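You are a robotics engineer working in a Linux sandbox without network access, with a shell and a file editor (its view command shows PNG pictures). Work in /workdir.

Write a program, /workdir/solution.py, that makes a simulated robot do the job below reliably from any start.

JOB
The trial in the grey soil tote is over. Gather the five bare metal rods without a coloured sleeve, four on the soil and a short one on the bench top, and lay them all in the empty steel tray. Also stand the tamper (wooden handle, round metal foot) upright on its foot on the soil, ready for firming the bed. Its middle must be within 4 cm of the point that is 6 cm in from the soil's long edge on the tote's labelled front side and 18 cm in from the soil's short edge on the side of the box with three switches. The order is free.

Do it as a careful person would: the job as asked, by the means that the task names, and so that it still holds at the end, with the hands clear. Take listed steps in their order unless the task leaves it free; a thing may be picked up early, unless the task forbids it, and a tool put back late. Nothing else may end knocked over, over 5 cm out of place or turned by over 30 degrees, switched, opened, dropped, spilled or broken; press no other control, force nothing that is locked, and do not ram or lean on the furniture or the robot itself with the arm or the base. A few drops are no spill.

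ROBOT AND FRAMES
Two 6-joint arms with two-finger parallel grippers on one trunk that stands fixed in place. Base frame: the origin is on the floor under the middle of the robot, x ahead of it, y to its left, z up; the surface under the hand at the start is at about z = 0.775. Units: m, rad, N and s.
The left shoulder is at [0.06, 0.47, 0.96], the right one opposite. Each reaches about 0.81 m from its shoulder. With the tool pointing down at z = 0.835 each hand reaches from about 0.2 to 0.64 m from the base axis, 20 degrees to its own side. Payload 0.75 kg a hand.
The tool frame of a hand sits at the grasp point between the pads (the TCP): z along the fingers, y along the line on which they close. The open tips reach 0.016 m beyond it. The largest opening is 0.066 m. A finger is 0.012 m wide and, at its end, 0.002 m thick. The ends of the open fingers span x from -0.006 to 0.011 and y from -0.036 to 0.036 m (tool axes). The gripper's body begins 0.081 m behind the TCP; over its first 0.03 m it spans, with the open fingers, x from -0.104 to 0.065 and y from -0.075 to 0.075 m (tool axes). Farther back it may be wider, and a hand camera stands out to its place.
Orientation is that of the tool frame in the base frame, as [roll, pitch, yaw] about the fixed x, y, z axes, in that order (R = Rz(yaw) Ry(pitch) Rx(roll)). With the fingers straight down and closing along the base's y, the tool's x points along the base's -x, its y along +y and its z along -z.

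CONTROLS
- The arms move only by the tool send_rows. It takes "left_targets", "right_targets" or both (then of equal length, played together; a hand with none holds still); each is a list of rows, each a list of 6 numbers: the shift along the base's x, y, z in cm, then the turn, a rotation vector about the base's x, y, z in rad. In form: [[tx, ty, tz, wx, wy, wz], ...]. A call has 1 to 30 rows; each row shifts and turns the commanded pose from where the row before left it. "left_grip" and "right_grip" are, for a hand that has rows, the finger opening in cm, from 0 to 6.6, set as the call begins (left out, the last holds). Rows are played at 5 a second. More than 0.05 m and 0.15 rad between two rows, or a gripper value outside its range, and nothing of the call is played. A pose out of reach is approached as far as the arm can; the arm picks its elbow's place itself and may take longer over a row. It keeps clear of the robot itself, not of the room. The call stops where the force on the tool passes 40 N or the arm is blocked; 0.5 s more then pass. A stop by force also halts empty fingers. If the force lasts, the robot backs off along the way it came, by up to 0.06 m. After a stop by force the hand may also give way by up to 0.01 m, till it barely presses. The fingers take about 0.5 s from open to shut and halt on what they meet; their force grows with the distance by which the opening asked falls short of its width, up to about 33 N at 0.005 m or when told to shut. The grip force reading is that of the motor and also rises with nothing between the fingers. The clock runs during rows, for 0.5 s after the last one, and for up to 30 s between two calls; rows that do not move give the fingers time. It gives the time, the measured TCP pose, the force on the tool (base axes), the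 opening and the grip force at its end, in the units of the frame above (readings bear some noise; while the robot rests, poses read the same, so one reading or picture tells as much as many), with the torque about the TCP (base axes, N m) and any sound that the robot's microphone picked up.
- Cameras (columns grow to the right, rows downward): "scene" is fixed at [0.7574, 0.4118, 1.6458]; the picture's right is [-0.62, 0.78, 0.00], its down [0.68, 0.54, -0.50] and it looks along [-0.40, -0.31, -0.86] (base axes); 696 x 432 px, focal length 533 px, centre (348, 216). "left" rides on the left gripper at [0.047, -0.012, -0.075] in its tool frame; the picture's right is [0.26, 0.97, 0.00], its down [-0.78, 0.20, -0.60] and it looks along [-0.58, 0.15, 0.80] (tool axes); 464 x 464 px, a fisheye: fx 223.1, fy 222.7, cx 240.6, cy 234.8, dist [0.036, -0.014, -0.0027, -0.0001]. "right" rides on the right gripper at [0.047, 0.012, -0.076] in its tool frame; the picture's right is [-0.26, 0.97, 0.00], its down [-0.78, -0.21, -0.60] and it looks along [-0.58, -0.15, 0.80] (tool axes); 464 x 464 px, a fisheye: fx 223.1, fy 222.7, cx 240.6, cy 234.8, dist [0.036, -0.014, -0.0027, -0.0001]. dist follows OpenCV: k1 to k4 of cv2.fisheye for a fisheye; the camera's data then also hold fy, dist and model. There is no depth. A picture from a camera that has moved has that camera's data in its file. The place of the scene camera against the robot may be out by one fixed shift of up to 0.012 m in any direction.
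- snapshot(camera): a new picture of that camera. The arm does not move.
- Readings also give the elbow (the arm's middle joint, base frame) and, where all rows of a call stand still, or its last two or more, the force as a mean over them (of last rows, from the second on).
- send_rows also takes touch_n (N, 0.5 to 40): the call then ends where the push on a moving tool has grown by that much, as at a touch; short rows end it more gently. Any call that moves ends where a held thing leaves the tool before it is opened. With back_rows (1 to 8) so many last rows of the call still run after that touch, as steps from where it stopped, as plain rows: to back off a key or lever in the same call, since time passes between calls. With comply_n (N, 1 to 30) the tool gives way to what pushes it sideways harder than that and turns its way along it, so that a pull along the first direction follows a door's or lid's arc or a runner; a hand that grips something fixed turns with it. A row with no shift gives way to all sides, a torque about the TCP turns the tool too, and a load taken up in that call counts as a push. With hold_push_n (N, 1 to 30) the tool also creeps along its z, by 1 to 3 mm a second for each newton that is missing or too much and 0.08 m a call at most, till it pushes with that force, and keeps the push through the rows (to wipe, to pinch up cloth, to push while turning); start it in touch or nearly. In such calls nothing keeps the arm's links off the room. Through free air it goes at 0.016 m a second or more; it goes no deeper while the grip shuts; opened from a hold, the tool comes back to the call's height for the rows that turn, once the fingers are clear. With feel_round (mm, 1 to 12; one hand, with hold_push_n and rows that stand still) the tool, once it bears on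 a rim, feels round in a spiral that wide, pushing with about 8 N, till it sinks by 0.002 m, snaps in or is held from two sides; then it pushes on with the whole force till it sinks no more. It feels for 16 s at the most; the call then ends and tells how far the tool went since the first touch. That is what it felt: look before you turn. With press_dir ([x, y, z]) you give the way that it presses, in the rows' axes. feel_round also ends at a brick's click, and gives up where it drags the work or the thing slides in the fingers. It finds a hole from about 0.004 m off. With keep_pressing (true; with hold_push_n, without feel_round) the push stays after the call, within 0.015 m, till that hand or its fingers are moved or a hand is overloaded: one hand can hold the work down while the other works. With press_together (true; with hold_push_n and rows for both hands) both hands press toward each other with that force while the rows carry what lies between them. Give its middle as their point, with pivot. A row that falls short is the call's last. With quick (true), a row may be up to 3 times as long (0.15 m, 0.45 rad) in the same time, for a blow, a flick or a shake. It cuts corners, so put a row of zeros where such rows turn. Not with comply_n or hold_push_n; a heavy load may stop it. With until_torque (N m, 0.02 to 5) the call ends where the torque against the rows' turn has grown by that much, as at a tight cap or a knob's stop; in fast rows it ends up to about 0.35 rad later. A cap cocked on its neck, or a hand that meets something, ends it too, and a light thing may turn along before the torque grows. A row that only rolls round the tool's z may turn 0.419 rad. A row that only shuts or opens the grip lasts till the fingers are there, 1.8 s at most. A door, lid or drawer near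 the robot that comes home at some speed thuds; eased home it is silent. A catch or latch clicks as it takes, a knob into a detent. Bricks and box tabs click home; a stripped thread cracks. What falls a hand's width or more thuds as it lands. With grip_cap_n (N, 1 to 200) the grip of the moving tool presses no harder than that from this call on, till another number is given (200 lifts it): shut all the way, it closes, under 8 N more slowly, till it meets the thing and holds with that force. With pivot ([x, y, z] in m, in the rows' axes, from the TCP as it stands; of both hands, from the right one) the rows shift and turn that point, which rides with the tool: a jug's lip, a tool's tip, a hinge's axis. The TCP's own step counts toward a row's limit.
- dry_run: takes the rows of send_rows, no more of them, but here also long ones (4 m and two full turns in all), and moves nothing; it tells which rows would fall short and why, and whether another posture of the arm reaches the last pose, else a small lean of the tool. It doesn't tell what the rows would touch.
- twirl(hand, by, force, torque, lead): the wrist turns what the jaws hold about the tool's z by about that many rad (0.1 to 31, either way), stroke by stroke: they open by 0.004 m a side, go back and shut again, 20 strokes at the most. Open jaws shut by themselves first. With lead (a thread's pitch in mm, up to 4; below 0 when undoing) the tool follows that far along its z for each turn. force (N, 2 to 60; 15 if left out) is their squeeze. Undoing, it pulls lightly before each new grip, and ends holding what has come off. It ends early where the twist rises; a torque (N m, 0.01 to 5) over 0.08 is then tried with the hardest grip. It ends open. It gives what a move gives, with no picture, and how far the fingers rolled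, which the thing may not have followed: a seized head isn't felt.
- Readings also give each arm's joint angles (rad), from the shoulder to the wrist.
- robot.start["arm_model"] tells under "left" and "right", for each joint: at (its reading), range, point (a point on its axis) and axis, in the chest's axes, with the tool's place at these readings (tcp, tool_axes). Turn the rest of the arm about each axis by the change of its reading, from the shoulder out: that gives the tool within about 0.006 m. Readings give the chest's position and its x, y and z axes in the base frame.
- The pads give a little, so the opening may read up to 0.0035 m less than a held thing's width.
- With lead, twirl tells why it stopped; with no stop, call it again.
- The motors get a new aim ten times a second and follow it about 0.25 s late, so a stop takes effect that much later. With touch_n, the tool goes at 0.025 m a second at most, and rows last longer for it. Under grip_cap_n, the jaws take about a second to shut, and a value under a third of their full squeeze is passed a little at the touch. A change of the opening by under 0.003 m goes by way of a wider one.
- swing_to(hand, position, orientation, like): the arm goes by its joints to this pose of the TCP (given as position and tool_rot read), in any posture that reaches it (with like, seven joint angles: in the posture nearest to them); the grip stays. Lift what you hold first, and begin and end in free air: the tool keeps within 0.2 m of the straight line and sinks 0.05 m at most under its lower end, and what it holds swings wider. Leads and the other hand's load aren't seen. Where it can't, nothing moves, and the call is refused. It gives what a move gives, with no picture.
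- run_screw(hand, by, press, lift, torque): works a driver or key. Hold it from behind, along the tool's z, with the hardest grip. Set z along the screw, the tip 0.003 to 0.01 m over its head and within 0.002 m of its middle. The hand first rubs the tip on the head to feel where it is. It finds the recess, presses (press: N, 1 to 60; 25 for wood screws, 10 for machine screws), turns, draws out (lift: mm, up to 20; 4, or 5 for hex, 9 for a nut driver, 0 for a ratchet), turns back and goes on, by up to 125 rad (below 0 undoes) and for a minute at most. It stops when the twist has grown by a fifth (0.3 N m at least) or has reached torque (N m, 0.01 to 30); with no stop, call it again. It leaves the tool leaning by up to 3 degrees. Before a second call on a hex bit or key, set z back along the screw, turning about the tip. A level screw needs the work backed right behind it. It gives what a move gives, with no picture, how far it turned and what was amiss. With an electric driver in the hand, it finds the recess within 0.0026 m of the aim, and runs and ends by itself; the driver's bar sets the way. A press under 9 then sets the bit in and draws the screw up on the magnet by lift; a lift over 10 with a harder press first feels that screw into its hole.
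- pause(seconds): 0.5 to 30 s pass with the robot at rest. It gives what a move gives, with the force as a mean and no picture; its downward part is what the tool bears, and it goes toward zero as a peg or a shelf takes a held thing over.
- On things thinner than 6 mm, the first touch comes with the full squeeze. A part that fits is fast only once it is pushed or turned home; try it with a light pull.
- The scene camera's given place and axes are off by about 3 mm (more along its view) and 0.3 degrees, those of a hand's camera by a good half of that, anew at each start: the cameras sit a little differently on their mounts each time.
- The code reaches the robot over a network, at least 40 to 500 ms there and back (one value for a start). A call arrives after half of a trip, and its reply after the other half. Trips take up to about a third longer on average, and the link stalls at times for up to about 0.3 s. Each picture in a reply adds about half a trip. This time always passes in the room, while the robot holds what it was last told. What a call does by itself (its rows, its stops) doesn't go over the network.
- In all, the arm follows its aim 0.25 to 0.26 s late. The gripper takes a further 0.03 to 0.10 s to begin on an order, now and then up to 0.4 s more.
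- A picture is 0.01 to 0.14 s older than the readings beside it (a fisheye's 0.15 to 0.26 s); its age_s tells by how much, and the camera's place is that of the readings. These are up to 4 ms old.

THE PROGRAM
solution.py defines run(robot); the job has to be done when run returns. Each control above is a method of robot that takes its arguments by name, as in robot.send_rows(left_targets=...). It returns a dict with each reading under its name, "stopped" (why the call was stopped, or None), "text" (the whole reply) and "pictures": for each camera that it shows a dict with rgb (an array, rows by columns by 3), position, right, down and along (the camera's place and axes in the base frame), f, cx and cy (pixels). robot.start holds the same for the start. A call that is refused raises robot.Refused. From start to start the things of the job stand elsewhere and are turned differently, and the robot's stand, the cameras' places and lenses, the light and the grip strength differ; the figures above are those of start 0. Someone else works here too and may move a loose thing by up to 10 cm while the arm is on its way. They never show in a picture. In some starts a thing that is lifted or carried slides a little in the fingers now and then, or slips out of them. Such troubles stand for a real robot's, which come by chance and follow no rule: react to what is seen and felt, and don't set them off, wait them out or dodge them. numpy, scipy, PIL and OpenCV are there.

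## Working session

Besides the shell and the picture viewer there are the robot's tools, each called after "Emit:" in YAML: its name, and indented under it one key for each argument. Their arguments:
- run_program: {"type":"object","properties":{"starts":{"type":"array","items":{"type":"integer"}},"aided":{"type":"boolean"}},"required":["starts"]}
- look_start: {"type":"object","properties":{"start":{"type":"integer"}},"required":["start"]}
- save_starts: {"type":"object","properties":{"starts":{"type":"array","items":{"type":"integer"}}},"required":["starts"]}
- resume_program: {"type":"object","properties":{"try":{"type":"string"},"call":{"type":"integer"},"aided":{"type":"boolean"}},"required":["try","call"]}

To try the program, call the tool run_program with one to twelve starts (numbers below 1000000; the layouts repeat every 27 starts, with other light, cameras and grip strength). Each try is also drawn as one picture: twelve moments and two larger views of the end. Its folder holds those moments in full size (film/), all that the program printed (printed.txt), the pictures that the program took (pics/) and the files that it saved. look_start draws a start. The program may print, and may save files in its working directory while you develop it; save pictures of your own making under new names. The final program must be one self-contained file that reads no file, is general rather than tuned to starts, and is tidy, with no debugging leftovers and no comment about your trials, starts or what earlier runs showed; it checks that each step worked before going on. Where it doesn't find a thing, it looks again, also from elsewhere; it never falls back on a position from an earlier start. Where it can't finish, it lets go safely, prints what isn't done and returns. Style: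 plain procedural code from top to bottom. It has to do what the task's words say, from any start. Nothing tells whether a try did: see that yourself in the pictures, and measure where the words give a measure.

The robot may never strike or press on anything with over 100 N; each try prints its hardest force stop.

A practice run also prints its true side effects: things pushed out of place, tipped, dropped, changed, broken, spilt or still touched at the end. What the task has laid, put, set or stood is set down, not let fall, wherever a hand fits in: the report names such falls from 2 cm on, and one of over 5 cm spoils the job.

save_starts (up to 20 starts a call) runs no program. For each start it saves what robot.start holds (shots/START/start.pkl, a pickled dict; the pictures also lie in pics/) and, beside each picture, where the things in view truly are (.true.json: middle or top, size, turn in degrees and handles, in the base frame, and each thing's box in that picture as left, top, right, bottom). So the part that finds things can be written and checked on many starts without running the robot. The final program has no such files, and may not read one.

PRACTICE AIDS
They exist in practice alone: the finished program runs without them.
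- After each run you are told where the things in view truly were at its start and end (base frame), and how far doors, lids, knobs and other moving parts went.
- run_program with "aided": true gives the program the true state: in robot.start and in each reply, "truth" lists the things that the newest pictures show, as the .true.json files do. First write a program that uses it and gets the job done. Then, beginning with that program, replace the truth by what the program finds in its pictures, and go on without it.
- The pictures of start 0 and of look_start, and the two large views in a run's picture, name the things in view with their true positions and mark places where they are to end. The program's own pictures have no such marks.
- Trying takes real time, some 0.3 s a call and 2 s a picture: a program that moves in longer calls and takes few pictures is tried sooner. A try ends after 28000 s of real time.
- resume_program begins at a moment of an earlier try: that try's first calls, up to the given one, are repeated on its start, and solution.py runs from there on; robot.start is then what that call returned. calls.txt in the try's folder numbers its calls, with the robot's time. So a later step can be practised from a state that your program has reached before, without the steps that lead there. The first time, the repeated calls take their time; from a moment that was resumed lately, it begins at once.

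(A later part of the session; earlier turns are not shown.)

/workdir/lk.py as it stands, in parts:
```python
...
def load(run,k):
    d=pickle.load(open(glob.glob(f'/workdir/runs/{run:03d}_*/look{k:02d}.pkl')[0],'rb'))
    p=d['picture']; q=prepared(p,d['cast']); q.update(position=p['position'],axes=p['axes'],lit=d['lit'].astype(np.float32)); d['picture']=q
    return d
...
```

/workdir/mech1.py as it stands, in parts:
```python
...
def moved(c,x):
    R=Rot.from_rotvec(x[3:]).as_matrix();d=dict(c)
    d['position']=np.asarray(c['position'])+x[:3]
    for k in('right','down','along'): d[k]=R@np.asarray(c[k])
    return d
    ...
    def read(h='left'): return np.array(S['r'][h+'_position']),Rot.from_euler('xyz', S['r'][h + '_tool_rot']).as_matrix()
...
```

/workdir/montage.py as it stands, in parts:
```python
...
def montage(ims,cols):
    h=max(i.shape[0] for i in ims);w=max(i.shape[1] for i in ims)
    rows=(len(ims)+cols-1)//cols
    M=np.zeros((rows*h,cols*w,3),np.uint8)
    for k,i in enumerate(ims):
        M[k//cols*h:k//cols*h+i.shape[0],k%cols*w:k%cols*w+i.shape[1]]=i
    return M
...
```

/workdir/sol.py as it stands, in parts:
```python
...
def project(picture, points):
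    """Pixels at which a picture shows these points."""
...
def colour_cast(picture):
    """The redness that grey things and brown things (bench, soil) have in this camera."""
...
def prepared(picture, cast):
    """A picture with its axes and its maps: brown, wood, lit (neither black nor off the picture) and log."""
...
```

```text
  518.1 l n3 [396.1 -89.1 818.9] [  1.1 -15.2  17. ] L0.573 F [  6 -12   3] g28.7   
  519.6 l n4 [397.8 -92.2 807. ] [  0.6 -16.3  17.6] L0.571 F [ 2 -7 12] g28.8   
  520.9 l n3 [398.  -92.1 807. ] [  0.9 -16.7  18. ] L0.570 F [ 0 -2 22] g28.8   
  522.3 l n3 [397.8 -92.6 807. ] [  0.7 -16.8  18. ] L0.570 F [ 3 -6  0] g28.7  stopped in row 3 (left hand): the force on the tool passed its limit at 40 N (the readings are from after the stop); the commanded pose is now the measured one 
   down [  0.5  -4.   10.9  -5.7 -23.1  13.8] [ 8.6 -4.2]
  524.2 l n6 [395.3 -91.4 861.7] [  0.9 -17.8  17.1] L0.570 F [  6 -11  -5] g28.7   
          TRUE sleeved rod [ 770. -340.  855.  110.    0.]
  525.6 l n3 [398.9 -95.5 885.7] [  0.7 -20.3  18.2] L0.570 F [ 17 -28  -2] g28.7   
          TRUE sleeved rod [ 710. -400.  855.  -40.    0.]
          TRUE sleeved rod [ 770. -340.  855.  110.    0.]
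  530.9 l n23 [ 272.6  574.9 1110.2] [ 0.5 -3.   1.2] L0.423 F [ -8  -7 -12] g65.7   
  532.2 l n3 [ 271.6  582.8 1082.8] [-0.   0.  -0.2] L0.403 F [5 4 8] g65.7

start 14: the program ran to its end; ended at 247 s after 124 calls; force stops 0; side effects: tamper tipped; tamper is still touched; tamper was dropped, not set down; soil tamper was let fall 16 cm into its place; picture: runs/011_start14/film.png
truly, at the start (base frame, m): top metal rod middle [0.622, 0.256, 0.856], turned -87.0 degrees; steel tray top [0.389, 0.187, 0.778], turned -175.0 degrees; thick metal rod middle [0.625, 0.201, 0.857], turned -92.0 degrees; long metal rod middle [0.63, 0.14, 0.858], turned -86.0 degrees; bottom metal rod middle [0.626, 0.108, 0.857], turned -91.0 degrees; short metal rod middle [0.394, -0.067, 0.785], turned -90.0 degrees; soil tamper middle [0.245, -0.073, 0.842], turned -108.0 degrees; near soil patch top [0.605, 0.21, 0.848], turned -90.0 degrees; steel tray middle [0.389, 0.187, 0.787], turned -175.0 degrees
truly, at the end (base frame, m): top metal rod middle [0.266, 0.176, 0.789], turned 19.0 degrees; steel tray top [0.389, 0.187, 0.778], turned -175.0 degrees; thick metal rod middle [0.333, 0.183, 0.791], turned 4.0 degrees; long metal rod middle [0.382, 0.19, 0.79], turned 4.0 degrees; bottom metal rod middle [0.432, 0.195, 0.789], turned 4.0 degrees; short metal rod middle [0.384, -0.452, 0.785], turned -93.0 degrees; soil tamper middle [0.21, -0.015, 0.794], turned -88.0 degrees; near soil patch top [0.605, 0.21, 0.848], turned -90.0 degrees
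truly, parts that move: high spot switch turns from -18 (shut) to 18 (open) degrees: 18 at the start, 18 to 18 on the way, 18 at the end; light bar switch turns from -18 (shut) to 18 (open) degrees: 18 at the start, 18 to 18 on the way, 18 at the end
oil tamper [ 307.  -35.  843. -110.    0.]
  204.7 l n7 [254.  -71.6 952. ] [-70.7  -0.2  29.4] L0.509 F [ -1   2 -10] g65.6   
  205.9 l n3 [253.8 -71.7 979.8] [-70.2  -0.5  31.7] L0.510 F [  5 -11  -3] g65.6   
  210.7 l n21 [ 269.1  576.5 1105.6] [ 0.  -0.4  2.5] L0.415 F [ -8  -6 -10] g65.6   
  211.8 l n3 [ 271.4  582.  1085.4] [0.  0.5 0.7] L0.404 F [0 2 8] g65.6   
   tray [0.392 0.193 0.09 ] 0.75
   tamper [(array([0.671, 0.335, 0.848]), 0.04), (array([ 0.308, -0.025,  0.775]), 0.68)]
   rod (394 -59 0 L114 w13 s0.97 yy g0.775)
  217.1 l n15 [ 401.3  155.9 1022.5] [-74.9  -0.5  -6.7] L0.554 F [-18  18 -10] g65.6   
      reg 127 135 [ 3.5  0.9 -4.1] [ 0.8 -0.5  0.5]
      look16 off [2.9 0.4 0.4] twist [-1.3 -1.2  0.9] 
   tray [0.391 0.193 0.08 ] 0.84
   tamper [(array([0.262, 0.255, 0.775]), 0.08)]
  221.7 l n8 [300.3  -6.9 949.3] [-63.2   0.6  30.8] L0.464 F [  6 -12   3] g65.6   
      reg 91 107 [-3.3 -0.1  4.8] [-0.6 -0.  -1. ]
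      look17 off [-1.6 -1.   5.9] twist [-0.6 -1.7  1.6] 
   tamper again [ 0.311 -0.03   0.775] 0.77
  224.3 l n6 [308.9 -30.4 876.8] [-63.8  -0.   31.5] L0.467 F [-10  16   2] g65.6   
  225.3 l n2 [314.3 -33.9 873.1] [-63.2  -0.1  31.7] L0.471 F [-7 13  3] g65.6   
  227.0 l n2 [315.2 -35.9 873.3] [-63.3   0.1  32. ] L0.473 F [-2  3  3] g29.2   
          TRUE soil tamper [ 310.  -36.  843. -110.    0.]
  228.6 l n5 [313.3 -32.3 905.5] [-63.   -0.2  29. ] L0.485 F [ -1   2 -12] g29.2   
          TRUE soil tamper [ 308.  -32.  875. -109.    2.]
  231.5 l n10 [ 318.   -41.  1063.5] [-63.    0.1  30.2] L0.550 F [-2  6 -3] g0.1  stopped in row 10 (left hand): the held thing left the tool; the commanded pose is now the measured one ['heard: thud']
          TRUE short metal rod [ 392. -255.  785.  -92.   90.]
          TRUE soil tamper [211. -15. 794. -90. 105.]
The load slipped out of the fingers.
  236.1 l n20 [ 266.1  578.5 1089.3] [ 0.  -0.4  0.8] L0.402 F [-9 -6 -9] g66.2   
          TRUE short metal rod [ 384. -452.  785.  -93.   90.]
   tray [0.392 0.193 0.088] 0.76
   tamper [(array([0.67 , 0.335, 0.848]), 0.04), (array([ 0.235, -0.034,  0.775]), 0.27)]
  241.2 l n15 [ 403.9  159.2 1026.3] [-74.5  -0.3  -5.7] L0.552 F [-17  18  -9] g66.2   
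      reg 129 139 [ 4.   0.  -5.2] [ 0.7 -0.5  0.6]
      look18 off [3.4 0.3 0.5] twist [-1.2 -1.2  0.9] 
   tray [0.39  0.193 0.08 ] 0.84
   tamper [(array([0.267, 0.095, 0.775]), 0.11)]
  246.7 l n15 [ 270.6  577.2 1080.3] [-0.3 -0.1 -0.4] L0.400 F [ -4  -4 -10] g66.2

start 15: the program ran to its end; ended at 284 s after 142 calls; force stops 0; side effects: none; picture: runs/011_start15/film.png
truly, at the start (base frame, m): top metal rod middle [0.622, 0.306, 0.856], turned -87.0 degrees; steel tray top [0.345, 0.185, 0.778], turned 112.0 degrees; thick metal rod middle [0.625, 0.251, 0.857], turned -92.0 degrees; long metal rod middle [0.63, 0.19, 0.858], turned -86.0 degrees; bottom metal rod middle [0.626, 0.158, 0.857], turned -91.0 degrees; short metal rod middle [0.394, -0.017, 0.785], turned -90.0 degrees; soil tamper middle [0.268, -0.061, 0.842], turned 1.0 degrees; near soil patch top [0.605, 0.26, 0.848], turned -90.0 degrees; steel tray middle [0.345, 0.185, 0.787], turned 112.0 degrees
truly, at the end (base frame, m): top metal rod middle [0.311, 0.271, 0.789], turned -73.0 degrees; steel tray top [0.342, 0.191, 0.778], turned 112.0 degrees; thick metal rod middle [0.326, 0.233, 0.791], turned -69.0 degrees; long metal rod middle [0.344, 0.184, 0.791], turned 112.0 degrees; bottom metal rod middle [0.362, 0.139, 0.789], turned 111.0 degrees; short metal rod middle [0.375, 0.103, 0.789], turned 112.0 degrees; soil tamper middle [0.609, 0.26, 0.914], turned 49.0 degrees; near soil patch top [0.605, 0.26, 0.848], turned -90.0 degrees
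truly, parts that move: high spot switch turns from -18 (shut) to 18 (open) degrees: 18 at the start, 18 to 18 on the way, 18 at the end; light bar switch turns from -18 (shut) to 18 (open) degrees: 18 at the start, 18 to 18 on the way, 18 at the end
.1 806.9] [-0.6 -1.9  6.6] L0.564 F [-2  3 -9] g14.6   
          TRUE short metal rod [388.  -7. 796. -90.  88.]
   lay [0.379 0.093 0.796 0.373 0.    0.16 ] 0.95
  248.6 l n5 [388.2 -11.9 866.3] [-0.5 -4.6  6.6] L0.568 F [-1  1 -9] g14.6   
          TRUE short metal rod [388. -12. 856. -90.  88.]
  250.5 l n7 [384.8  87.8 940.3] [20.4 -0.8 10.5] L0.520 F [ 13 -19  -1] g14.6   
          TRUE short metal rod [386.  86. 929. -69.  92.]
      reg 45 46 [0.7 0.1 0.5] [ 0.  -0.  -0.1]
      look18 off [-5.4 -0.4  3.8] twist [0.  0.4 0.1] 
   tray check [0.001 0.    0.005] 0.51
  253.7 l n8 [378.   94.9 845. ] [21.9 -1.9  9.9] L0.484 F [ 3 -4  4] g14.6   
          TRUE short metal rod [378.  92. 833. -67.  91.]
  254.9 l n3 [375.6  97.3 820.1] [21.5  0.6  9.1] L0.487 F [-12  15   2] g14.6   
          TRUE short metal rod [376.  95. 808. -68.  91.]
  255.8 l n2 [379.   91.6 825.9] [21.  0.  9.] L0.492 F [-12  16   1] g14.6   
          TRUE short metal rod [379.  89. 814. -68.  91.]
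  259.6 l n16 [383.   87.1 800.4] [20.8 -1.   9.1] L0.492 F [ 0 -1 10] g14.7 HP  
          TRUE short metal rod [383.  85. 789. -69.  90.]
  261.6 l n7 [383.   87.1 800.3] [20.8 -1.   9.2] L0.492 F [-2  0 11] g14.7 HP  
   down [  3.9  -6.3   4.7 -10.1 -17.3   1. ]
  263.6 l n2 [383.1  87.2 800.3] [20.8 -1.   9.2] L0.492 F [ 3 -4  0] g36.6   
          TRUE short metal rod [385.  79. 789. -69.  90.]
  265.4 l n6 [377.1  95.2 852.4] [21.3  2.   8.4] L0.499 F [-2  3 -8] g36.6   
          TRUE short metal rod [375. 103. 789. 112.  90.]
  266.4 l n2 [378.   94.  867.4] [21.2  2.1  8.4] L0.503 F [-3  2 -9] g36.6   
  268.5 l n8 [ 380.1  198.2 1036.8] [22.5 -0.5 -6.1] L0.510 F [-2  1 -9] g66.0   
      reg 133 137 [-1.1  0.6 -0.7] [ 0.2 -0.3  0.1]
      look19 off [-6.1  0.6  3.4] twist [-0.1  0.  -0. ] 
   tray [ 0.338  0.19  -1.197] 0.7
   tamper [(array([0.317, 0.048, 0.775]), 0.07)]
  273.7 l n14 [ 269.8  580.3 1094.4] [-0.6 -2.9  0.2] L0.412 F [-5 -4 -6] g66.0   
   tray [ 0.339  0.19  -1.192] 0.83
   tamper [(array([0.606, 0.262, 0.848]), 0.74), (array([0.351, 0.336, 0.775]), 0.08)]
   rod (662 395 -3 L52 w17 s0.67 ny g0.848)
  279.0 l n14 [ 378.6  202.3 1030.3] [14.4  1.2 -5.1] L0.510 F [-14  12  -8] g66.0   
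      reg 138 143 [ 0.6 -0.3  0.2] [0. 0. 0.]
      look20 off [-5.6  0.4  3.6] twist [-0.1  0.1 -0.1] 
   tray [ 0.339  0.19  -1.197] 0.67
   tamper [(array([0.317, 0.048, 0.775]), 0.07)]
  284.2 l n14 [ 269.   578.7 1077.1] [ 0.3 -1.3 -0.9] L0.398 F [-3 -3 -9] g66.0

start 16: the program ran to its end; ended at 313 s after 157 calls; force stops 0; side effects: tamper tipped; tamper was dropped, not set down; soil tamper was let fall 5 cm into its place; picture: runs/011_start16/film.png
truly, at the start (base frame, m): top metal rod middle [0.622, 0.255, 0.856], turned -87.0 degrees; steel tray top [0.371, 0.259, 0.778], turned -90.0 degrees; thick metal rod middle [0.625, 0.201, 0.857], turned -92.0 degrees; long metal rod middle [0.63, 0.14, 0.858], turned -86.0 degrees; bottom metal rod middle [0.626, 0.107, 0.857], turned -91.0 degrees; short metal rod middle [0.394, -0.067, 0.785], turned -90.0 degrees; soil tamper middle [0.245, -0.101, 0.842], turned -175.0 degrees; near soil patch top [0.605, 0.21, 0.848], turned -90.0 degrees; steel tray middle [0.371, 0.259, 0.787], turned -90.0 degrees
truly, at the end (base frame, m): top metal rod middle [0.375, 0.376, 0.789], turned -93.0 degrees; steel tray top [0.369, 0.254, 0.778], turned -90.0 degrees; thick metal rod middle [0.368, 0.325, 0.791], turned -93.0 degrees; long metal rod middle [0.37, 0.273, 0.791], turned 89.0 degrees; bottom metal rod middle [0.37, 0.214, 0.789], turned 91.0 degrees; short metal rod middle [0.369, 0.165, 0.789], turned -91.0 degrees; soil tamper middle [0.222, -0.2, 0.801], turned 166.0 degrees; near soil patch top [0.605, 0.21, 0.848], turned -90.0 degrees; steel tray middle [0.369, 0.254, 0.787], turned -90.0 degrees
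truly, parts that move: high spot switch turns from -18 (shut) to 18 (open) degrees: 18 at the start, 18 to 18 on the way, 18 at the end; light bar switch turns from -18 (shut) to 18 (open) degrees: 18 at the start, 18 to 18 on the way, 18 at the end
 -10.3  20.6] L0.566 F [-11  20  15] g14.8   
  276.4 l n5 [389.2 -54.5 807.6] [ 0.1 -6.8 18.2] L0.570 F [-1  1 -9] g14.8   
          TRUE short metal rod [388. -59. 796. -90.  89.]
   lay [0.368 0.17  0.797 0.007 0.    0.36 ] 0.82
  278.1 l n5 [389.5 -57.9 866.2] [ 0.4 -9.9 18.2] L0.571 F [-1  0 -9] g14.8   
          TRUE short metal rod [389. -63. 855. -90.  89.]
  281.0 l n12 [373.4 161.9 949.6] [-0.1 -2.  20.7] L0.426 F [ 10 -14  -2] g14.8   
          TRUE short metal rod [373. 158. 939. -90.  91.]
  282.2 l n3 [367.9 173.5 931.1] [ 0.1 -0.1 21. ] L0.411 F [  9 -10   1] g14.8   
          TRUE short metal rod [367. 170. 921. -90.  91.]
      reg 80 81 [-0.  -0.7  3. ] [-0.   0.2 -0.1]
      look25 off [-0.3  5.2  1.3] twist [-2.  -0.3  4.2] 
   tray check [-0.    -0.     0.002] 0.55
  284.9 l n7 [367.9 168.8 840. ] [ 0.8 -1.  21.6] L0.385 F [ 3 -2  7] g14.8   
          TRUE short metal rod [368. 166. 827. -89.  92.]
  285.9 l n2 [365.9 170.4 824.1] [ 0.2  0.2 20.7] L0.384 F [-4  6  5] g14.8   
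          TRUE short metal rod [366. 168. 812. -90.  91.]
  289.4 l n15 [369.9 165.8 800.9] [-0.2 -0.7 21.4] L0.384 F [ 1 -2  9] g14.8 HP  
          TRUE short metal rod [370. 163. 789. -91.  90.]
  291.4 l n7 [370.  165.8 800.9] [-0.2 -0.7 21.5] L0.384 F [ 0 -1 11] g14.8 HP  
   down [  1.7  -3.8   4.1 -10.  -12.7  15.3]
  292.6 l n2 [369.  165.2 799.9] [-0.2 -0.7 21.2] L0.384 F [0 0 8] g36.2   
  294.3 l n6 [362.9 174.3 857.4] [ 0.1  1.8 19.2] L0.392 F [  1   0 -11] g36.3   
  295.3 l n2 [363.  173.8 872.5] [ 0.1  1.7 19.3] L0.396 F [  0   1 -10] g36.3   
  297.4 l n8 [ 412.3  249.2 1045. ] [ 0.8 -1.4 -4.6] L0.512 F [-16   8  -9] g65.5   
  298.4 l n2 [ 409.8  252.7 1035.4] [ 0.3 -0.5 -5.6] L0.507 F [ 2 -2  7] g65.5   
      reg 142 144 [ 0.1 -0.3  2.6] [0.1 0.9 0.9]
      look26 off [-1.6  5.6  3.3] twist [-2.   0.6  3.3] 
   tray [0.367 0.256 1.582] 0.7
   tamper [(array([0.294, 0.382, 0.775]), 0.07)]
  303.3 l n13 [ 270.4  582.4 1071.7] [ 0.2 -1.1 -1.4] L0.393 F [ 4 -1 -8] g65.5   
   tray [0.368 0.257 1.578] 0.97
   tamper [(array([ 0.881, -0.016,  0.848]), 0.05), (array([ 0.25 , -0.169,  0.775]), 0.1)]
  308.1 l n13 [ 405.6  257.9 1033.1] [ 0.   1.4 -4.5] L0.499 F [-14  10  -7] g65.5   
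      reg 136 140 [ 0.3 -0.1 -0.3] [-0. -0. -0.]
      look27 off [-1.2  5.5  3.1] twist [-2.   0.6  3.4] 
   tray [0.367 0.256 1.578] 0.74
   tamper [(array([0.294, 0.382, 0.775]), 0.07)]
  313.2 l n13 [ 272.5  577.7 1077.2] [-0.2 -0.8 -0.7] L0.396 F [9 2 0] g65.5
```

```bash
cd /workdir; for s in 8 10; do echo "=== $s"; grep -v "^      reg" runs/011_start$s/printed.txt | cut -c1-150 | grep -B12 -A32 "tamper again" | head -60; done
```

```text
=== 8
  194.8 l n2 [388.1 127.5 799.4] [-185.3    0.2  -35.4] L0.394 F [0 1 0] g35.9   
          TRUE bottom metal rod [400. 138. 789. -94.  88.]
  196.7 l n6 [382.  135.2 855.2] [-185.4   -1.5  -33.2] L0.396 F [  0   2 -11] g35.9   
          TRUE top metal rod [413. 295. 789. -91.  88.]
  197.7 l n2 [382.  134.8 869.6] [-185.5   -1.7  -33.1] L0.400 F [ -2   2 -10] g35.9   
  199.7 l n7 [ 366.4  162.7 1035.9] [-184.5    0.4   -5.9] L0.500 F [-5  3 -9] g65.8   
      look15 off [ -5.5 -11.8   4.4] twist [-1.3  1.  -0.6] 
   tray [0.4   0.166 1.478] 0.88
   tamper [(array([ 0.298, -0.201,  0.775]), 0.58)]
   rod (389 -77 0 L114 w11 s0.94 yy g0.775)
  206.6 l n18 [ 290.8 -170.6  962.8] [-69.4   0.8  40.7] L0.559 F [ 2 -4  6] g65.8   
      look16 off [ -9.9 -11.8   7.4] twist [-0.1 -1.7 -1. ] 
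   tamper again [ 0.302 -0.198  0.775] 0.67
  209.6 l n7 [ 300.  -200.2  866.7] [-70.3  -0.2  41.7] L0.578 F [-11  28   2] g65.8   
  210.6 l n2 [ 301.7 -203.2  871.2] [-70.4   0.1  42.9] L0.578 F [-9 23  2] g65.8   
  212.0 l n2 [ 302.8 -203.2  871.2] [-70.5   0.2  43.1] L0.579 F [-4  8  3] g25.7   
  213.7 l n5 [ 302.  -201.6  896.9] [-70.7   0.2  40.4] L0.588 F [ -3   6 -11] g25.7   
          TRUE soil tamper [ 303. -181.  869.   15.    3.]
  215.9 l n10 [ 306.1 -206.3 1037.1] [-70.7   7.6  47.7] L0.605 F [-4 12 -6] g25.7   
          TRUE soil tamper [ 311. -188. 1008.   15.    9.]
  217.0 l n24 [ 314.5 -194.2 1004.6] [-69.7   7.4  44.8] L0.596 F [-11  27 -10] g25.7  stopped in row 3 (left hand): the force on the tool passed its 
          TRUE soil tamper [ 318. -174.  976.   16.    8.]
  218.3 l n4 [ 312.6 -196.9 1007.8] [-71.1  13.2  46.3] L0.592 F [-13  35 -10] g25.7  stopped in row 4 (left hand): the force on the tool passed its l
          TRUE soil tamper [ 319. -177.  979.   14.   14.]
  219.7 l n4 [ 317.5 -196.6 1007.9] [-70.6  15.8  47.4] L0.590 F [-11  32  -9] g25.7  stopped in row 4 (left hand): the force on the tool passed its l
          TRUE soil tamper [ 325. -176.  979.   15.   17.]
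  221.0 l n4 [ 319.9 -198.8 1008. ] [-71.3  21.1  49.4] L0.585 F [-6 19 -4] g25.7  stopped in row 4 (left hand): the force on the tool passed its limi
          TRUE soil tamper [ 329. -179.  980.   14.   22.]
  222.4 l n4 [ 322.2 -200.2 1015.2] [-71.8  25.4  50.6] L0.584 F [0 2 0] g25.7  stopped in row 4 (left hand): the force on the tool passed its limit a
          TRUE soil tamper [ 333. -180.  988.   14.   27.]
  229.1 l n34 [ 271.   541.6 1091.4] [-3.1 -1.5  2.7] L0.400 F [ -9  -5 -10] g65.7   ['heard: thud']
          TRUE soil tamper [ 400. -289.  801.   30.   99.]
  230.5 l n34 [ 269.6  578.6 1093.7] [0.4 0.2 1.1] L0.412 F [ -9  -6 -10] g65.7   
   tray [0.4   0.165 1.482] 0.86
   tamper [(array([0.822, 0.186, 0.848]), 0.04), (array([ 0.494, -0.331,  0.775]), 0.09)]
   rod (662 -154 -175 L56 w17 s0.76 yn g0.848)
   rod (388 -78 1 L112 w12 s0.98 yy g0.775)
  236.9 l n21 [ 440.2  168.2 1028.9] [ 0.5  0.6 -5.9] L0.571 F [-21  15 -11] g65.7   
      look17 off [-7.5 -8.9  3.8] twist [ 1.2 -1.7 -0.5] 
   tray [0.399 0.166 1.485] 0.54
   tamper [(array([0.318, 0.048, 0.775]), 0.07)]
   rod (391 -77 0 L112 w12 s0.96 ny g0.775)
  245.7 l n34 [390.6 -66.6 918.1] [-174.5   15.5  -13.9] L0.570 F [-10  18   0] g65.7   
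  247.1 l n34 [390.  -73.1 884.4] [-179.1   11.9  -15.5] L0.575 F [-13  24  -1] g65.7   
      look18 off [ -7.2 -14.2   6.1] twist [-1.5  0.2 -0.8] 
=== 10
  187.1 l n6 [384.2 172.1 849.7] [-96.9  -1.1 -36.6] L0.518 F [ 1  2 -8] g36.1   
  188.1 l n2 [384.2 171.5 865.1] [-96.9  -1.1 -36.6] L0.520 F [ 0  2 -8] g36.1   
  190.2 l n7 [ 342.2  133.7 1033.5] [-96.6  -0.1  -5.5] L0.522 F [  7 -10   1] g65.8   
      look17 off [ 7.6  6.6 -0.5] twist [-0.8  2.4  5.4] 
   tray [ 0.34   0.181 -0.122] 0.6
   tamper [(array([ 0.377, -0.174,  0.775]), 0.61)]
   rod (397 -61 1 L116 w14 s0.99 yy g0.775)
   rod (287 329 2 L104 w17 s0.44 yy g0.775)
  195.2 l n11 [ 364.5 -142.2  960.4] [-62.1   0.9  43.5] L0.560 F [-6 13  1] g65.8   
          TRUE soil tamper [ 325. -170.  842. -179.    0.]
          TRUE sleeved rod [ 710. -400.  855.  -40.    0.]
      look18 off [ 6.6  0.6 -0.8] twist [-0.   1.9  6.5] 
   tamper again [ 0.371 -0.17   0.775] 0.62
  197.8 l n7 [ 372.4 -173.7  871.8] [-63.7   0.1  43. ] L0.575 F [-12  27   3] g65.8   
          TRUE soil tamper [ 281. -178.  843.  179.    0.]
          TRUE sleeved rod [ 770. -340.  855.  110.    0.]
  199.2 l n2 [ 372.4 -174.7  872.3] [-63.6   0.1  43.1] L0.575 F [-8 20  2] g0.3   
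          TRUE sleeved rod [ 710. -400.  855.  -40.    0.]
          TRUE sleeved rod [ 770. -340.  855.  110.    0.]
  200.5 l n2 [ 372.4 -176.2  873. ] [-63.7   0.   43.4] L0.576 F [-3  7  4] g65.7   
          TRUE sleeved rod [ 710. -400.  855.  -40.    0.]
          TRUE sleeved rod [ 770. -340.  855.  110.    0.]
  202.6 l n7 [ 372.8 -177.1  947.2] [-63.5   0.3  49.4] L0.572 F [  5 -10  -5] g66.1   
          TRUE sleeved rod [ 710. -400.  855.  -40.    0.]
          TRUE sleeved rod [ 770. -340.  855.  110.    0.]
  203.7 l n3 [ 371.  -177.8  978.5] [-63.9  -0.1  51.9] L0.572 F [ 10 -22  -2] g66.1   
          TRUE sleeved rod [ 710. -400.  855.  -40.    0.]
  209.3 l n25 [ 268.4  579.1 1119.1] [ 0.  -0.4  3.4] L0.418 F [-7 -6 -9] g66.1   
  210.6 l n4 [ 270.9  581.8 1083.9] [0.1 0.3 0.5] L0.395 F [0 1 8] g66.1   
   tray [ 0.337  0.183 -0.117] 0.8
   tamper [(array([0.743, 0.151, 0.848]), 0.06), (array([ 0.278, -0.173,  0.775]), 0.63)]
   rod (393 -58 180 L112 w12 s0.92 yy g0.775)
  215.6 l n13 [ 347.2  225.8 1023.8] [74.9  0.9 -5.5] L0.455 F [-11  10  -4] g66.1   
      look19 off [ 6.6  0.6 -0.8] twist [-0.   1.9  6.5] NOT LOCATED
   tray [ 0.337  0.152 -0.11 ] 0.64
   tamper [(array([0.465, 0.207, 0.775]), 0.07)]
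  223.2 l n23 [ 273.5 -151.5  952.6] [-71.6  -0.7  36.3] L0.553 F [ 0 -2  5] g66.1   
      look20 off [ 3.7  1.3 -2.7] twist [-0.9  1.6  7.1] 
   tamper again [ 0.283 -0.177  0.775] 0.67
  225.7 l n6 [ 278.4 -178.6  866.3] [-71.7   0.   36. ] L0.566 F [-8 25  3] g66.1   
  226.6 l n2 [ 284.4 -181.8  872.3] [-71.2  -0.1  37.5] L0.567 F [-4 14  2] g66.1   
  228.0 l n2 [ 285.6 -182.   872.4] [-71.2  -0.2  37.7] L0.568 F [-2  5  3] g28.4   
  229.6 l n5 [ 286.5 -180.3  904.2] [-71.   -0.1  35. ] L0.579 F [-3  8 -9] g28.4   
          TRUE soil tamper [ 281. -176.  875.  180.    3.]
  232.0 l n10 [ 286.9 -185.6 1066.1] [-70.7  -9.   43.6] L0.605 F [-8 16 -5] g28.4   
          TRUE soil tamper [ 279. -185. 1034. -179.   10.]
  233.0 l n24 [ 299.3 -179.9 1000.5] [-68.5  -9.   37.4] L0.599 F [-8 21 -8] g28.6  stopped in row 3 (left hand): the force on the tool passed its lim
          TRUE soil tamper [ 290. -178.  970. -177.    8.]
  234.2 l n4 [ 298.9 -182.8 1004.3] [-68.  -14.3  39.2] L0.596 F [-14  33 -10] g28.6  stopped in row 4 (left hand): the force on the tool passed its l
          TRUE soil tamper [ 287. -183.  974. -177.   14.]
  235.5 l n4 [ 297.9 -183.9 1003. ] [-67.8 -17.1  39.7] L0.594 F [-13  32 -10] g28.7  stopped in row 4 (left hand): the force on the tool passed its l
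          TRUE soil tamper [ 285. -185.  972. -177.   17.]
  236.8 l n4 [ 296.2 -187.3  998.4] [-66.9 -22.3  41.2] L0.588 F [-12  28  -7] g28.5  stopped in row 4 (left hand): the force on the tool passed its l
          TRUE soil tamper [ 280. -191.  968. -177.   22.]
  238.2 l n4 [ 295.6 -190.3 1015.7] [-67.1 -26.7  43.2] L0.588 F [-12  26  -7] g28.5  stopped in row 4 (left hand): the force on the tool passed its l
          TRUE soil tamper [ 278. -195.  986. -177.   26.]
  244.8 l n33 [ 268.5  558.9 1092. ] [-2.2 -1.7  0.9] L0.400 F [-8 -6 -8] g65.7   ['heard: thud']
          TRUE soil tamper [ 270. -327.  801. -179.   99.]
  246.1 l n33 [ 267.5  577.  1092.6] [-0.7 -1.1  0.7] L0.404 F [-7 -6 -7] g65.7   
   tray [ 0.337  0.183 -0.117] 0.8
```

```bash
cd /workdir; for s in 16; do echo "=== $s"; grep -v "^      reg" runs/011_start$s/printed.txt | cut -c1-170 | grep -B6 -A22 "tamper again" | head -70; done; echo; echo == 14;  grep -v "^      reg" runs/011_start14/printed.txt | cut -c1-170 | grep -B8 -A4 "tamper again" | head -20; grep -c . /dev/null; grep -H "left the tool\|slipped" runs/01[01]*/printed.txt | cut -c1-140
```

```text
=== 16
   tray [0.368 0.255 1.58 ] 0.7
   tamper [(array([0.294, 0.38 , 0.775]), 0.07)]
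   rod (405 -69 -0 L88 w9 s0.90 ny g0.775)
  194.1 l n13 [233.6 -83.2 972.5] [-73.4  -1.3  33.9] L0.504 F [ 2 -2  7] g65.9   
  195.0 l n2 [232.  -82.2 950.3] [-73.1   0.   30.9] L0.505 F [-5 20 -3] g65.9   
      look16 off [ 1.   5.5 -4.2] twist [-1.3  1.7  4.2] 
   tamper again [ 0.243 -0.102  0.775] 0.55
  197.8 l n6 [ 244.5 -106.7  874.3] [-72.5   0.1  31.6] L0.508 F [-3 11  3] g65.9   
  199.1 l n2 [ 243.6 -106.9  873.7] [-72.9  -0.2  31.6] L0.508 F [-5 14  2] g27.7   
  200.9 l n6 [ 242.6 -103.3  899. ] [-72.8   0.   28.3] L0.520 F [  0  -1 -11] g27.7   
          TRUE soil tamper [ 242.  -96.  869. -175.    3.]
  203.3 l n10 [ 245.5 -113.  1027.4] [-72.6   0.2  30.5] L0.564 F [  3 -11   6] g0.0  stopped in row 9 (left hand): the held thing left the tool; the commanded pose is no
          TRUE soil tamper [ 222. -200.  801.  166.   99.]
The load slipped out of the fingers.
  208.3 l n22 [ 268.2  579.8 1088.6] [-0.3 -0.1  1.1] L0.402 F [ -9  -6 -10] g65.9   
   tray [0.368 0.255 1.58 ] 0.96
   tamper [(array([ 0.882, -0.017,  0.848]), 0.05), (array([ 0.25 , -0.169,  0.775]), 0.1)]
   rod (390 -68 0 L112 w11 s0.92 yy g0.775)
  213.0 l n13 [ 409.3  258.1 1026.2] [ 0.1  0.7 -6. ] L0.501 F [-15  10  -7] g65.9   
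      look17 off [-0.3  5.8  2.9] twist [-2.   0.8  3.4] 
   tray [0.368 0.254 1.582] 0.73
   tamper [(array([0.294, 0.38 , 0.775]), 0.07)]
   rod (420 -69 -1 L58 w10 s0.77 ny g0.775)
  218.3 l n13 [401.3 -65.8 887.1] [ -0.8 -12.6  22.9] L0.568 F [-13  25  -1] g65.9   
      look18 off [ 0.   5.8 -1.6] twist [-1.9 -0.5  4.2] 
   again []
  224.2 l n22 [ 270.   575.  1085.5] [ 0.2 -1.1  0.4] L0.404 F [-7 -5 -8] g65.9   
   tray [0.368 0.255 1.582] 0.96
   tamper [(array([ 0.881, -0.016,  0.848]), 0.05), (array([ 0.248, -0.17 ,  0.775]), 0.1)]

== 14
      look14 off [ 2.8 -0.   0.7] twist [-1.5 -0.9  1. ] 
   tray [0.391 0.193 0.082] 0.82
   tamper [(array([0.262, 0.255, 0.775]), 0.08)]
   rod (424 -62 -180 L58 w13 s0.82 yn g0.775)
  194.1 l n10 [236.4 -39.9 976.9] [-69.5   1.7  33.7] L0.468 F [ 3 -3  7] g65.9   
  195.3 l n3 [233.7 -41.6 954.8] [-71.1  -0.   31.8] L0.467 F [0 3 4] g65.9   
          TRUE soil tamper [ 281.  -40.  842. -107.    0.]
      look15 off [-1.7 -1.8  4.7] twist [-0.7 -1.8  1.5] 
   tamper again [ 0.249 -0.066  0.775] 0.76
  198.1 l n7 [247.2 -67.5 869.6] [-71.6   0.2  30.7] L0.478 F [-8 17  3] g65.9   
          TRUE soil tamper [ 301.  -35.  844. -105.    2.]
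  199.1 l n2 [251.1 -69.9 871.2] [-70.7  -0.1  31.3] L0.480 F [-7 16  2] g65.7   
  200.5 l n2 [252.9 -70.1 871.6] [-70.7  -0.3  31.5] L0.480 F [-6 13  3] g0.2   
--
   tamper [(array([0.671, 0.335, 0.848]), 0.04), (array([ 0.308, -0.025,  0.775]), 0.68)]
   rod (394 -59 0 L114 w13 s0.97 yy g0.775)
  217.1 l n15 [ 401.3  155.9 1022.5] [-74.9  -0.5  -6.7] L0.554 F [-18  18 -10] g65.6   
      look16 off [2.9 0.4 0.4] twist [-1.3 -1.2  0.9] 
   tray [0.391 0.193 0.08 ] 0.84
   tamper [(array([0.262, 0.255, 0.775]), 0.08)]
0
runs/010_start4/printed.txt:   46.2 l n10 [325.6  93.8 988.3] [-81.2  -2.5  -1.3] L0.525 F [-10  14  -5] g0.0  stopped in row 4 (left hand):
runs/010_start4/printed.txt:The load slipped out of the fingers.
runs/011_start14/printed.txt:  231.5 l n10 [ 318.   -41.  1063.5] [-63.    0.1  30.2] L0.550 F [-2  6 -3] g0.1  stopped in row 10 (left hand
runs/011_start14/printed.txt:The load slipped out of the fingers.
runs/011_start16/printed.txt:  203.3 l n10 [ 245.5 -113.  1027.4] [-72.6   0.2  30.5] L0.564 F [  3 -11   6] g0.0  stopped in row 9 (left ha
runs/011_start16/printed.txt:The load slipped out of the fingers.
```

```bash
cd /workdir; ls runs/011_start10/pics | tail -20; grep -n "19[3-9]\.\|20[0-3]\." runs/011_start10/calls.txt; cat lk.py; cat montage.py | head -20; python3 - <<'E'
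import pickle
for r,k in (('011_start10',18),('011_start14',15)):
    d=pickle.load(open(f'runs/{r}/look{k:02d}.pkl','rb'))
    print(r,d['picture'].get('age_s'),d['truth']['soil tamper'])
E
```

```text
113_left.json
113_left.png
116_left.json
116_left.png
125_left.json
125_left.png
128_left.json
128_left.png
137_scene.json
137_scene.png
139_left.json
139_left.png
142_left.json
142_left.png
156_scene.json
156_scene.png
158_left.json
158_left.png
160_left.json
160_left.png
102:102 195.2 s send_rows
103:103 195.3 s snapshot
104:104 197.8 s send_rows
105:105 199.2 s send_rows
106:106 200.5 s send_rows
107:107 202.6 s send_rows
108:108 203.7 s send_rows
import pickle,glob,cv2,numpy as np,time,json
exec(open('/workdir/sol.py').read())
np.set_printoptions(suppress=True,linewidth=200,precision=3)
def load(run,k):
    d=pickle.load(open(glob.glob(f'/workdir/runs/{run:03d}_*/look{k:02d}.pkl')[0],'rb'))
    p=d['picture']; q=prepared(p,d['cast']); q.update(position=p['position'],axes=p['axes'],lit=d['lit'].astype(np.float32)); d['picture']=q
    return d
def looks(run): return sorted(int(f[-6:-4]) for f in glob.glob(f'/workdir/runs/{run:03d}_*/look*.pkl'))
def scene_pic(run,n=1):
    f=sorted(glob.glob(f'/workdir/runs/{run:03d}_*/pics/*_scene.png'))[n]
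    j=json.load(open(f[:-3]+'json')); j['rgb']=cv2.imread(f)[...,::-1].copy()
    return prepared(j,colour_cast(j))
import sys,cv2,numpy as np
def montage(ims,cols):
    h=max(i.shape[0] for i in ims);w=max(i.shape[1] for i in ims)
    rows=(len(ims)+cols-1)//cols
    M=np.zeros((rows*h,cols*w,3),np.uint8)
    for k,i in enumerate(ims):
        M[k//cols*h:k//cols*h+i.shape[0],k%cols*w:k%cols*w+i.shape[1]]=i
    return M
if __name__=='__main__':
    out=sys.argv[1];cols=int(sys.argv[2]);sc=float(sys.argv[3])
    ims=[]
    for f in sys.argv[4:]:
        i=cv2.imread(f); i=cv2.resize(i,None,fx=sc,fy=sc,interpolation=cv2.INTER_AREA if sc<1 else cv2.INTER_CUBIC)
        cv2.putText(i,f.replace('shots/','').replace('/pics','')[-26:],(3,14),0,0.45,(0,255,0),1)
        ims.append(i)
    cv2.imwrite(out,montage(ims,cols))
011_start10 0.196 [ 325. -170.  842. -179.    0.]
011_start14 0.252 [ 281.  -40.  842. -107.    0.]
```

View /workdir/runs/011_start14/film.png

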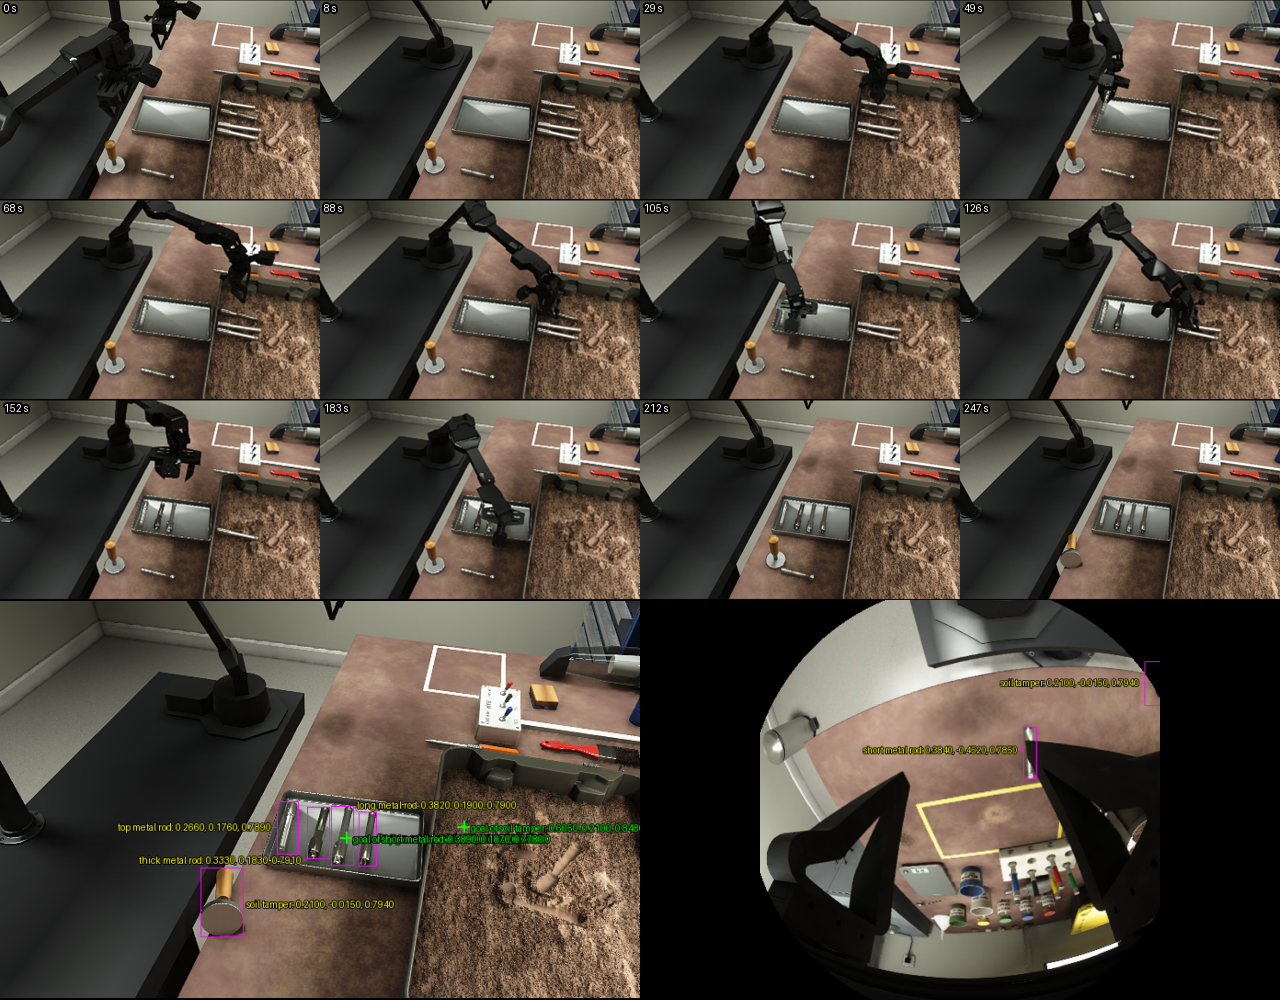

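```bash
cd /workdir; cat > lk.py <<'E'
import pickle,glob,cv2,numpy as np,time,json
exec(open('/workdir/sol.py').read())
np.set_printoptions(suppress=True,linewidth=200,precision=3)
def folder(run): return '/workdir/runs/'+(run if isinstance(run,str) else glob.glob(f'/workdir/runs/{run:03d}_*')[0].split('/')[-1])
def load(run,k):
    d=pickle.load(open(folder(run)+f'/look{k:02d}.pkl','rb'))
    p=d['picture']; q=prepared(p,d['cast']); q.update(position=p['position'],axes=p['axes'],lit=d['lit'].astype(np.float32)); d['picture']=q
    return d
def looks(run): return sorted(int(f.split('look')[-1][:-4]) for f in glob.glob(folder(run)+'/look*.pkl'))
def scene_files(run): return sorted(glob.glob(folder(run)+'/pics/*_scene.png'))
def scene_pic(run,n=1,cast=None):
    f=scene_files(run)[n]
    j=json.load(open(f[:-3]+'json')); j['rgb']=cv2.imread(f)[...,::-1].copy()
    return prepared(j,cast or colour_cast(j))
E
python3 - <<'E'
from lk import *
from montage import montage
ims=[]
for r,k,pts in (('011_start10',18,[(374,-170),(325,-170),(281,-178)]),('011_start14',15,[(245,-73),(281,-40),(301,-35)])):
    d=load(r,k); im=d['picture']['rgb'][...,::-1].copy()
    for i,p in enumerate(pts):
        px=project(d['picture'],np.array([p[0]/1000,p[1]/1000,0.787]))
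        cv2.circle(im,tuple(int(v) for v in px),3,[(0,255,0),(0,255,255),(0,0,255)][i],-1)
    ims.append(im)
cv2.imwrite('v/moved.png',montage(ims,2))
E
```

```text
(no output)
```

View /workdir/v/moved.png

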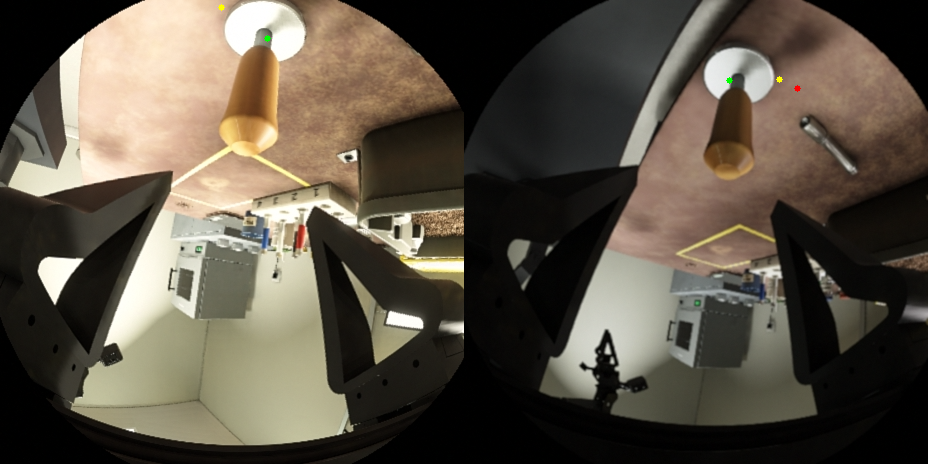

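```bash
cd /workdir; f(){ grep -v "^      reg\|sleeved" runs/011_start$1/printed.txt | cut -c1-135; }; echo == 6; f 6 | grep -B14 -A3 "passed its" | head -30; echo == 9; f 9 | grep -B9 -A3 "passed its"; echo == 12; f 12 | grep -B9 -A3 "passed its";  echo == 11; f 11 | grep -B9 -A2 "passed its"
```

```text
== 6
== 9
== 12
== 11
```

```bash
cd /workdir; f(){ grep -v "^      reg\|sleeved" runs/011_start$1/printed.txt | cut -c1-135; }; f 13 | grep -n "grasp\|down\|again\|TRUE short\|NOT LOC\|lay\|tray check" | head -80; echo; grep -c "NOT LOCATED" runs/011*/printed.txt; grep -c " look" runs/011*/printed.txt
```

```text
5:          TRUE short metal rod [394. -67. 785. -90.  90.]
25:   again ['(617 252 4 L132 w13 s0.97 ny g0.848)']
26:   grasp [ 0.619  0.252  0.867  0.07  -0.     0.3  ] 0.1 (616 252 4 L133 w13 s0.99 ny g0.848)
30:   down [ 0.8 -0.8 -1.  -8.8  0.4 -1.8] [ 0.8 -0.8]
34:   lay [0.317 0.35  0.798 0.556 0.15  0.3  ] 0.21
44:   tray check [-0.006 -0.024  0.115] 0.07
56:   down [  1.1  -1.7   9.    0.7 -12.7  10.7]
69:   again ['(618 193 -1 L134 w12 s0.89 ny g0.848)']
70:   grasp [ 0.621  0.194  0.868 -0.017 -0.09   0.35 ] 0.38 (618 193 -1 L134 w12 s0.93 ny g0.848)
79:   down [-1.2  0.6 -0.8 -1.5  0.3 -0.5] [-1.2  0.6]
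84:   lay [0.345 0.305 0.797 0.546 0.    0.348] 0.36
94:   tray check [-0.006  0.001  0.04 ] 0.32
99:   down [ 1.6 -0.2 -0.5  3.  -2.5  1.8]
113:   again ['(626 133 4 L150 w14 s0.98 ny g0.848)']
114:   grasp [ 0.614  0.132  0.865 -3.069  0.09  -0.55 ] 0.61 (626 133 4 L151 w14 s0.99 ny g0.848)
119:   down [ 0.4  0.1 -1.3  2.5  5.4 -2.5] [-3.5  0.1]
123:   lay [ 0.379  0.27   0.795  0.566 -0.15  -0.551] 0.73
134:      look10 off [-6.6 -4.9  6.2] twist [-2.1 -0.9 -2.8] NOT LOCATED
135:   tray check [-0.018  0.027  0.025] 0.24
140:      look11 off [-6.6 -4.9  6.2] twist [-2.1 -0.9 -2.8] NOT LOCATED
151:   down [ 3.4 -1.  11.2  3.9 -7.  10.3]
159:      look12 off [-6.6 -4.9  6.2] twist [-2.1 -0.9 -2.8] NOT LOCATED
165:   again ['(622 101 -0 L142 w14 s0.98 ny g0.848)']
166:   grasp [ 0.614  0.101  0.864 -3.142  0.09  -0.6  ] 0.89 (622 101 -0 L142 w14 s1.00 ny g0.848)
170:   down [-0.5 -0.4 -2.2 -1.5  2.4 -4. ] [-0.5 -0.4]
175:   lay [ 0.378  0.261  0.793 -2.541  0.    -0.6  ] 0.84
185:   tray check [ 0.008 -0.035 -0.02 ] 0.4
197:   down [  1.1  -0.1  10.2  -4.8   3.9 -15.1]
211:   tamper again [0.347 0.009 0.775] 0.76
227:   down [ 1.8  2.1 -4.2  1.5 -4.3 12.1]
234:   again []
241:      look20 off [ -9.7 -10.    8.4] twist [-2.3 -2.6 -2.9] NOT LOCATED
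246:   again ['(390 -77 -180 L120 w13 s0.93 yy g0.775)']
247:   grasp [ 0.383 -0.076  0.793 -3.138  0.18  -0.3  ] 0.39 (390 -77 -180 L120 w13 s0.96 yy g0.775)
256:   down [ 2.5 -1.1  5.4  0.4  8.  -7. ] [-2.6  1.2]
271:   again ['(414 -79 -0 L60 w13 s0.82 ny g0.775)']
272:   grasp [ 0.396 -0.078  0.796 -0.006 -0.18   0.4  ] 0.43 (386 -79 -0 L117 w13 s0.97 ny g0.775)
280:          TRUE short metal rod [395. -70. 785. -90.  90.]
282:   down [ 2.6 -1.8  8.3 -4.6 -9.4 11.1] [10.7 -1.9]
291:      look24 off [ -9.7 -11.5  10.3] twist [-1.8 -2.2 -2.8] NOT LOCATED
296:   again ['(389 -80 -180 L120 w14 s0.94 yy g0.775)']
297:   grasp [ 0.382 -0.079  0.793 -3.138  0.18  -0.3  ] 0.39 (389 -80 -180 L120 w14 s0.97 yy g0.775)
304:   down [ 1.3 -2.2  7.9 -1.4 15.3 -7.3] [-1.3  2.3]
321:   again ['(415 -82 -0 L60 w12 s0.82 ny g0.775)']
322:   grasp [ 0.395 -0.08   0.796 -0.006 -0.18   0.4  ] 0.44 (386 -82 -0 L118 w12 s0.97 ny g0.775)
329:          TRUE short metal rod [395. -76. 785. -90.  90.]
332:   down [  1.9  -2.4   8.   -5.7 -10.4  10.7] [10.  -2.4]
342:      look28 off [-10.  -11.8  10.2] twist [-1.7 -2.1 -2.8] NOT LOCATED
347:   again ['(390 -87 -180 L120 w14 s0.94 yy g0.775)']
348:   grasp [ 0.383 -0.086  0.793 -3.136  0.18  -0.35 ] 0.44 (390 -87 -180 L120 w14 s0.98 yy g0.775)
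355:   down [  1.1  -3.1   7.8  -0.8  16.7 -12.2] [-1.2  3.2]
370:   again ['(417 -90 1 L54 w11 s0.72 ny g0.775)']
371:   grasp [ 0.397 -0.089  0.796  0.019 -0.27   0.3  ] 0.59 (387 -91 1 L115 w11 s0.97 ny g0.775)
378:   down [  0.5  -4.   10.9  -5.7 -23.1  13.8] [ 8.6 -4.2]

runs/011_start10/printed.txt:6
runs/011_start11/printed.txt:7
runs/011_start12/printed.txt:0
runs/011_start13/printed.txt:6
runs/011_start14/printed.txt:1
runs/011_start15/printed.txt:0
runs/011_start16/printed.txt:2
runs/011_start3/printed.txt:4
runs/011_start6/printed.txt:3
runs/011_start7/printed.txt:0
runs/011_start8/printed.txt:0
runs/011_start9/printed.txt:0
runs/011_start10/printed.txt:22
runs/011_start11/printed.txt:28
runs/011_start12/printed.txt:20
runs/011_start13/printed.txt:31
runs/011_start14/printed.txt:18
runs/011_start15/printed.txt:20
runs/011_start16/printed.txt:27
runs/011_start3/printed.txt:24
runs/011_start6/printed.txt:21
runs/011_start7/printed.txt:20
runs/011_start8/printed.txt:18
runs/011_start9/printed.txt:21
```

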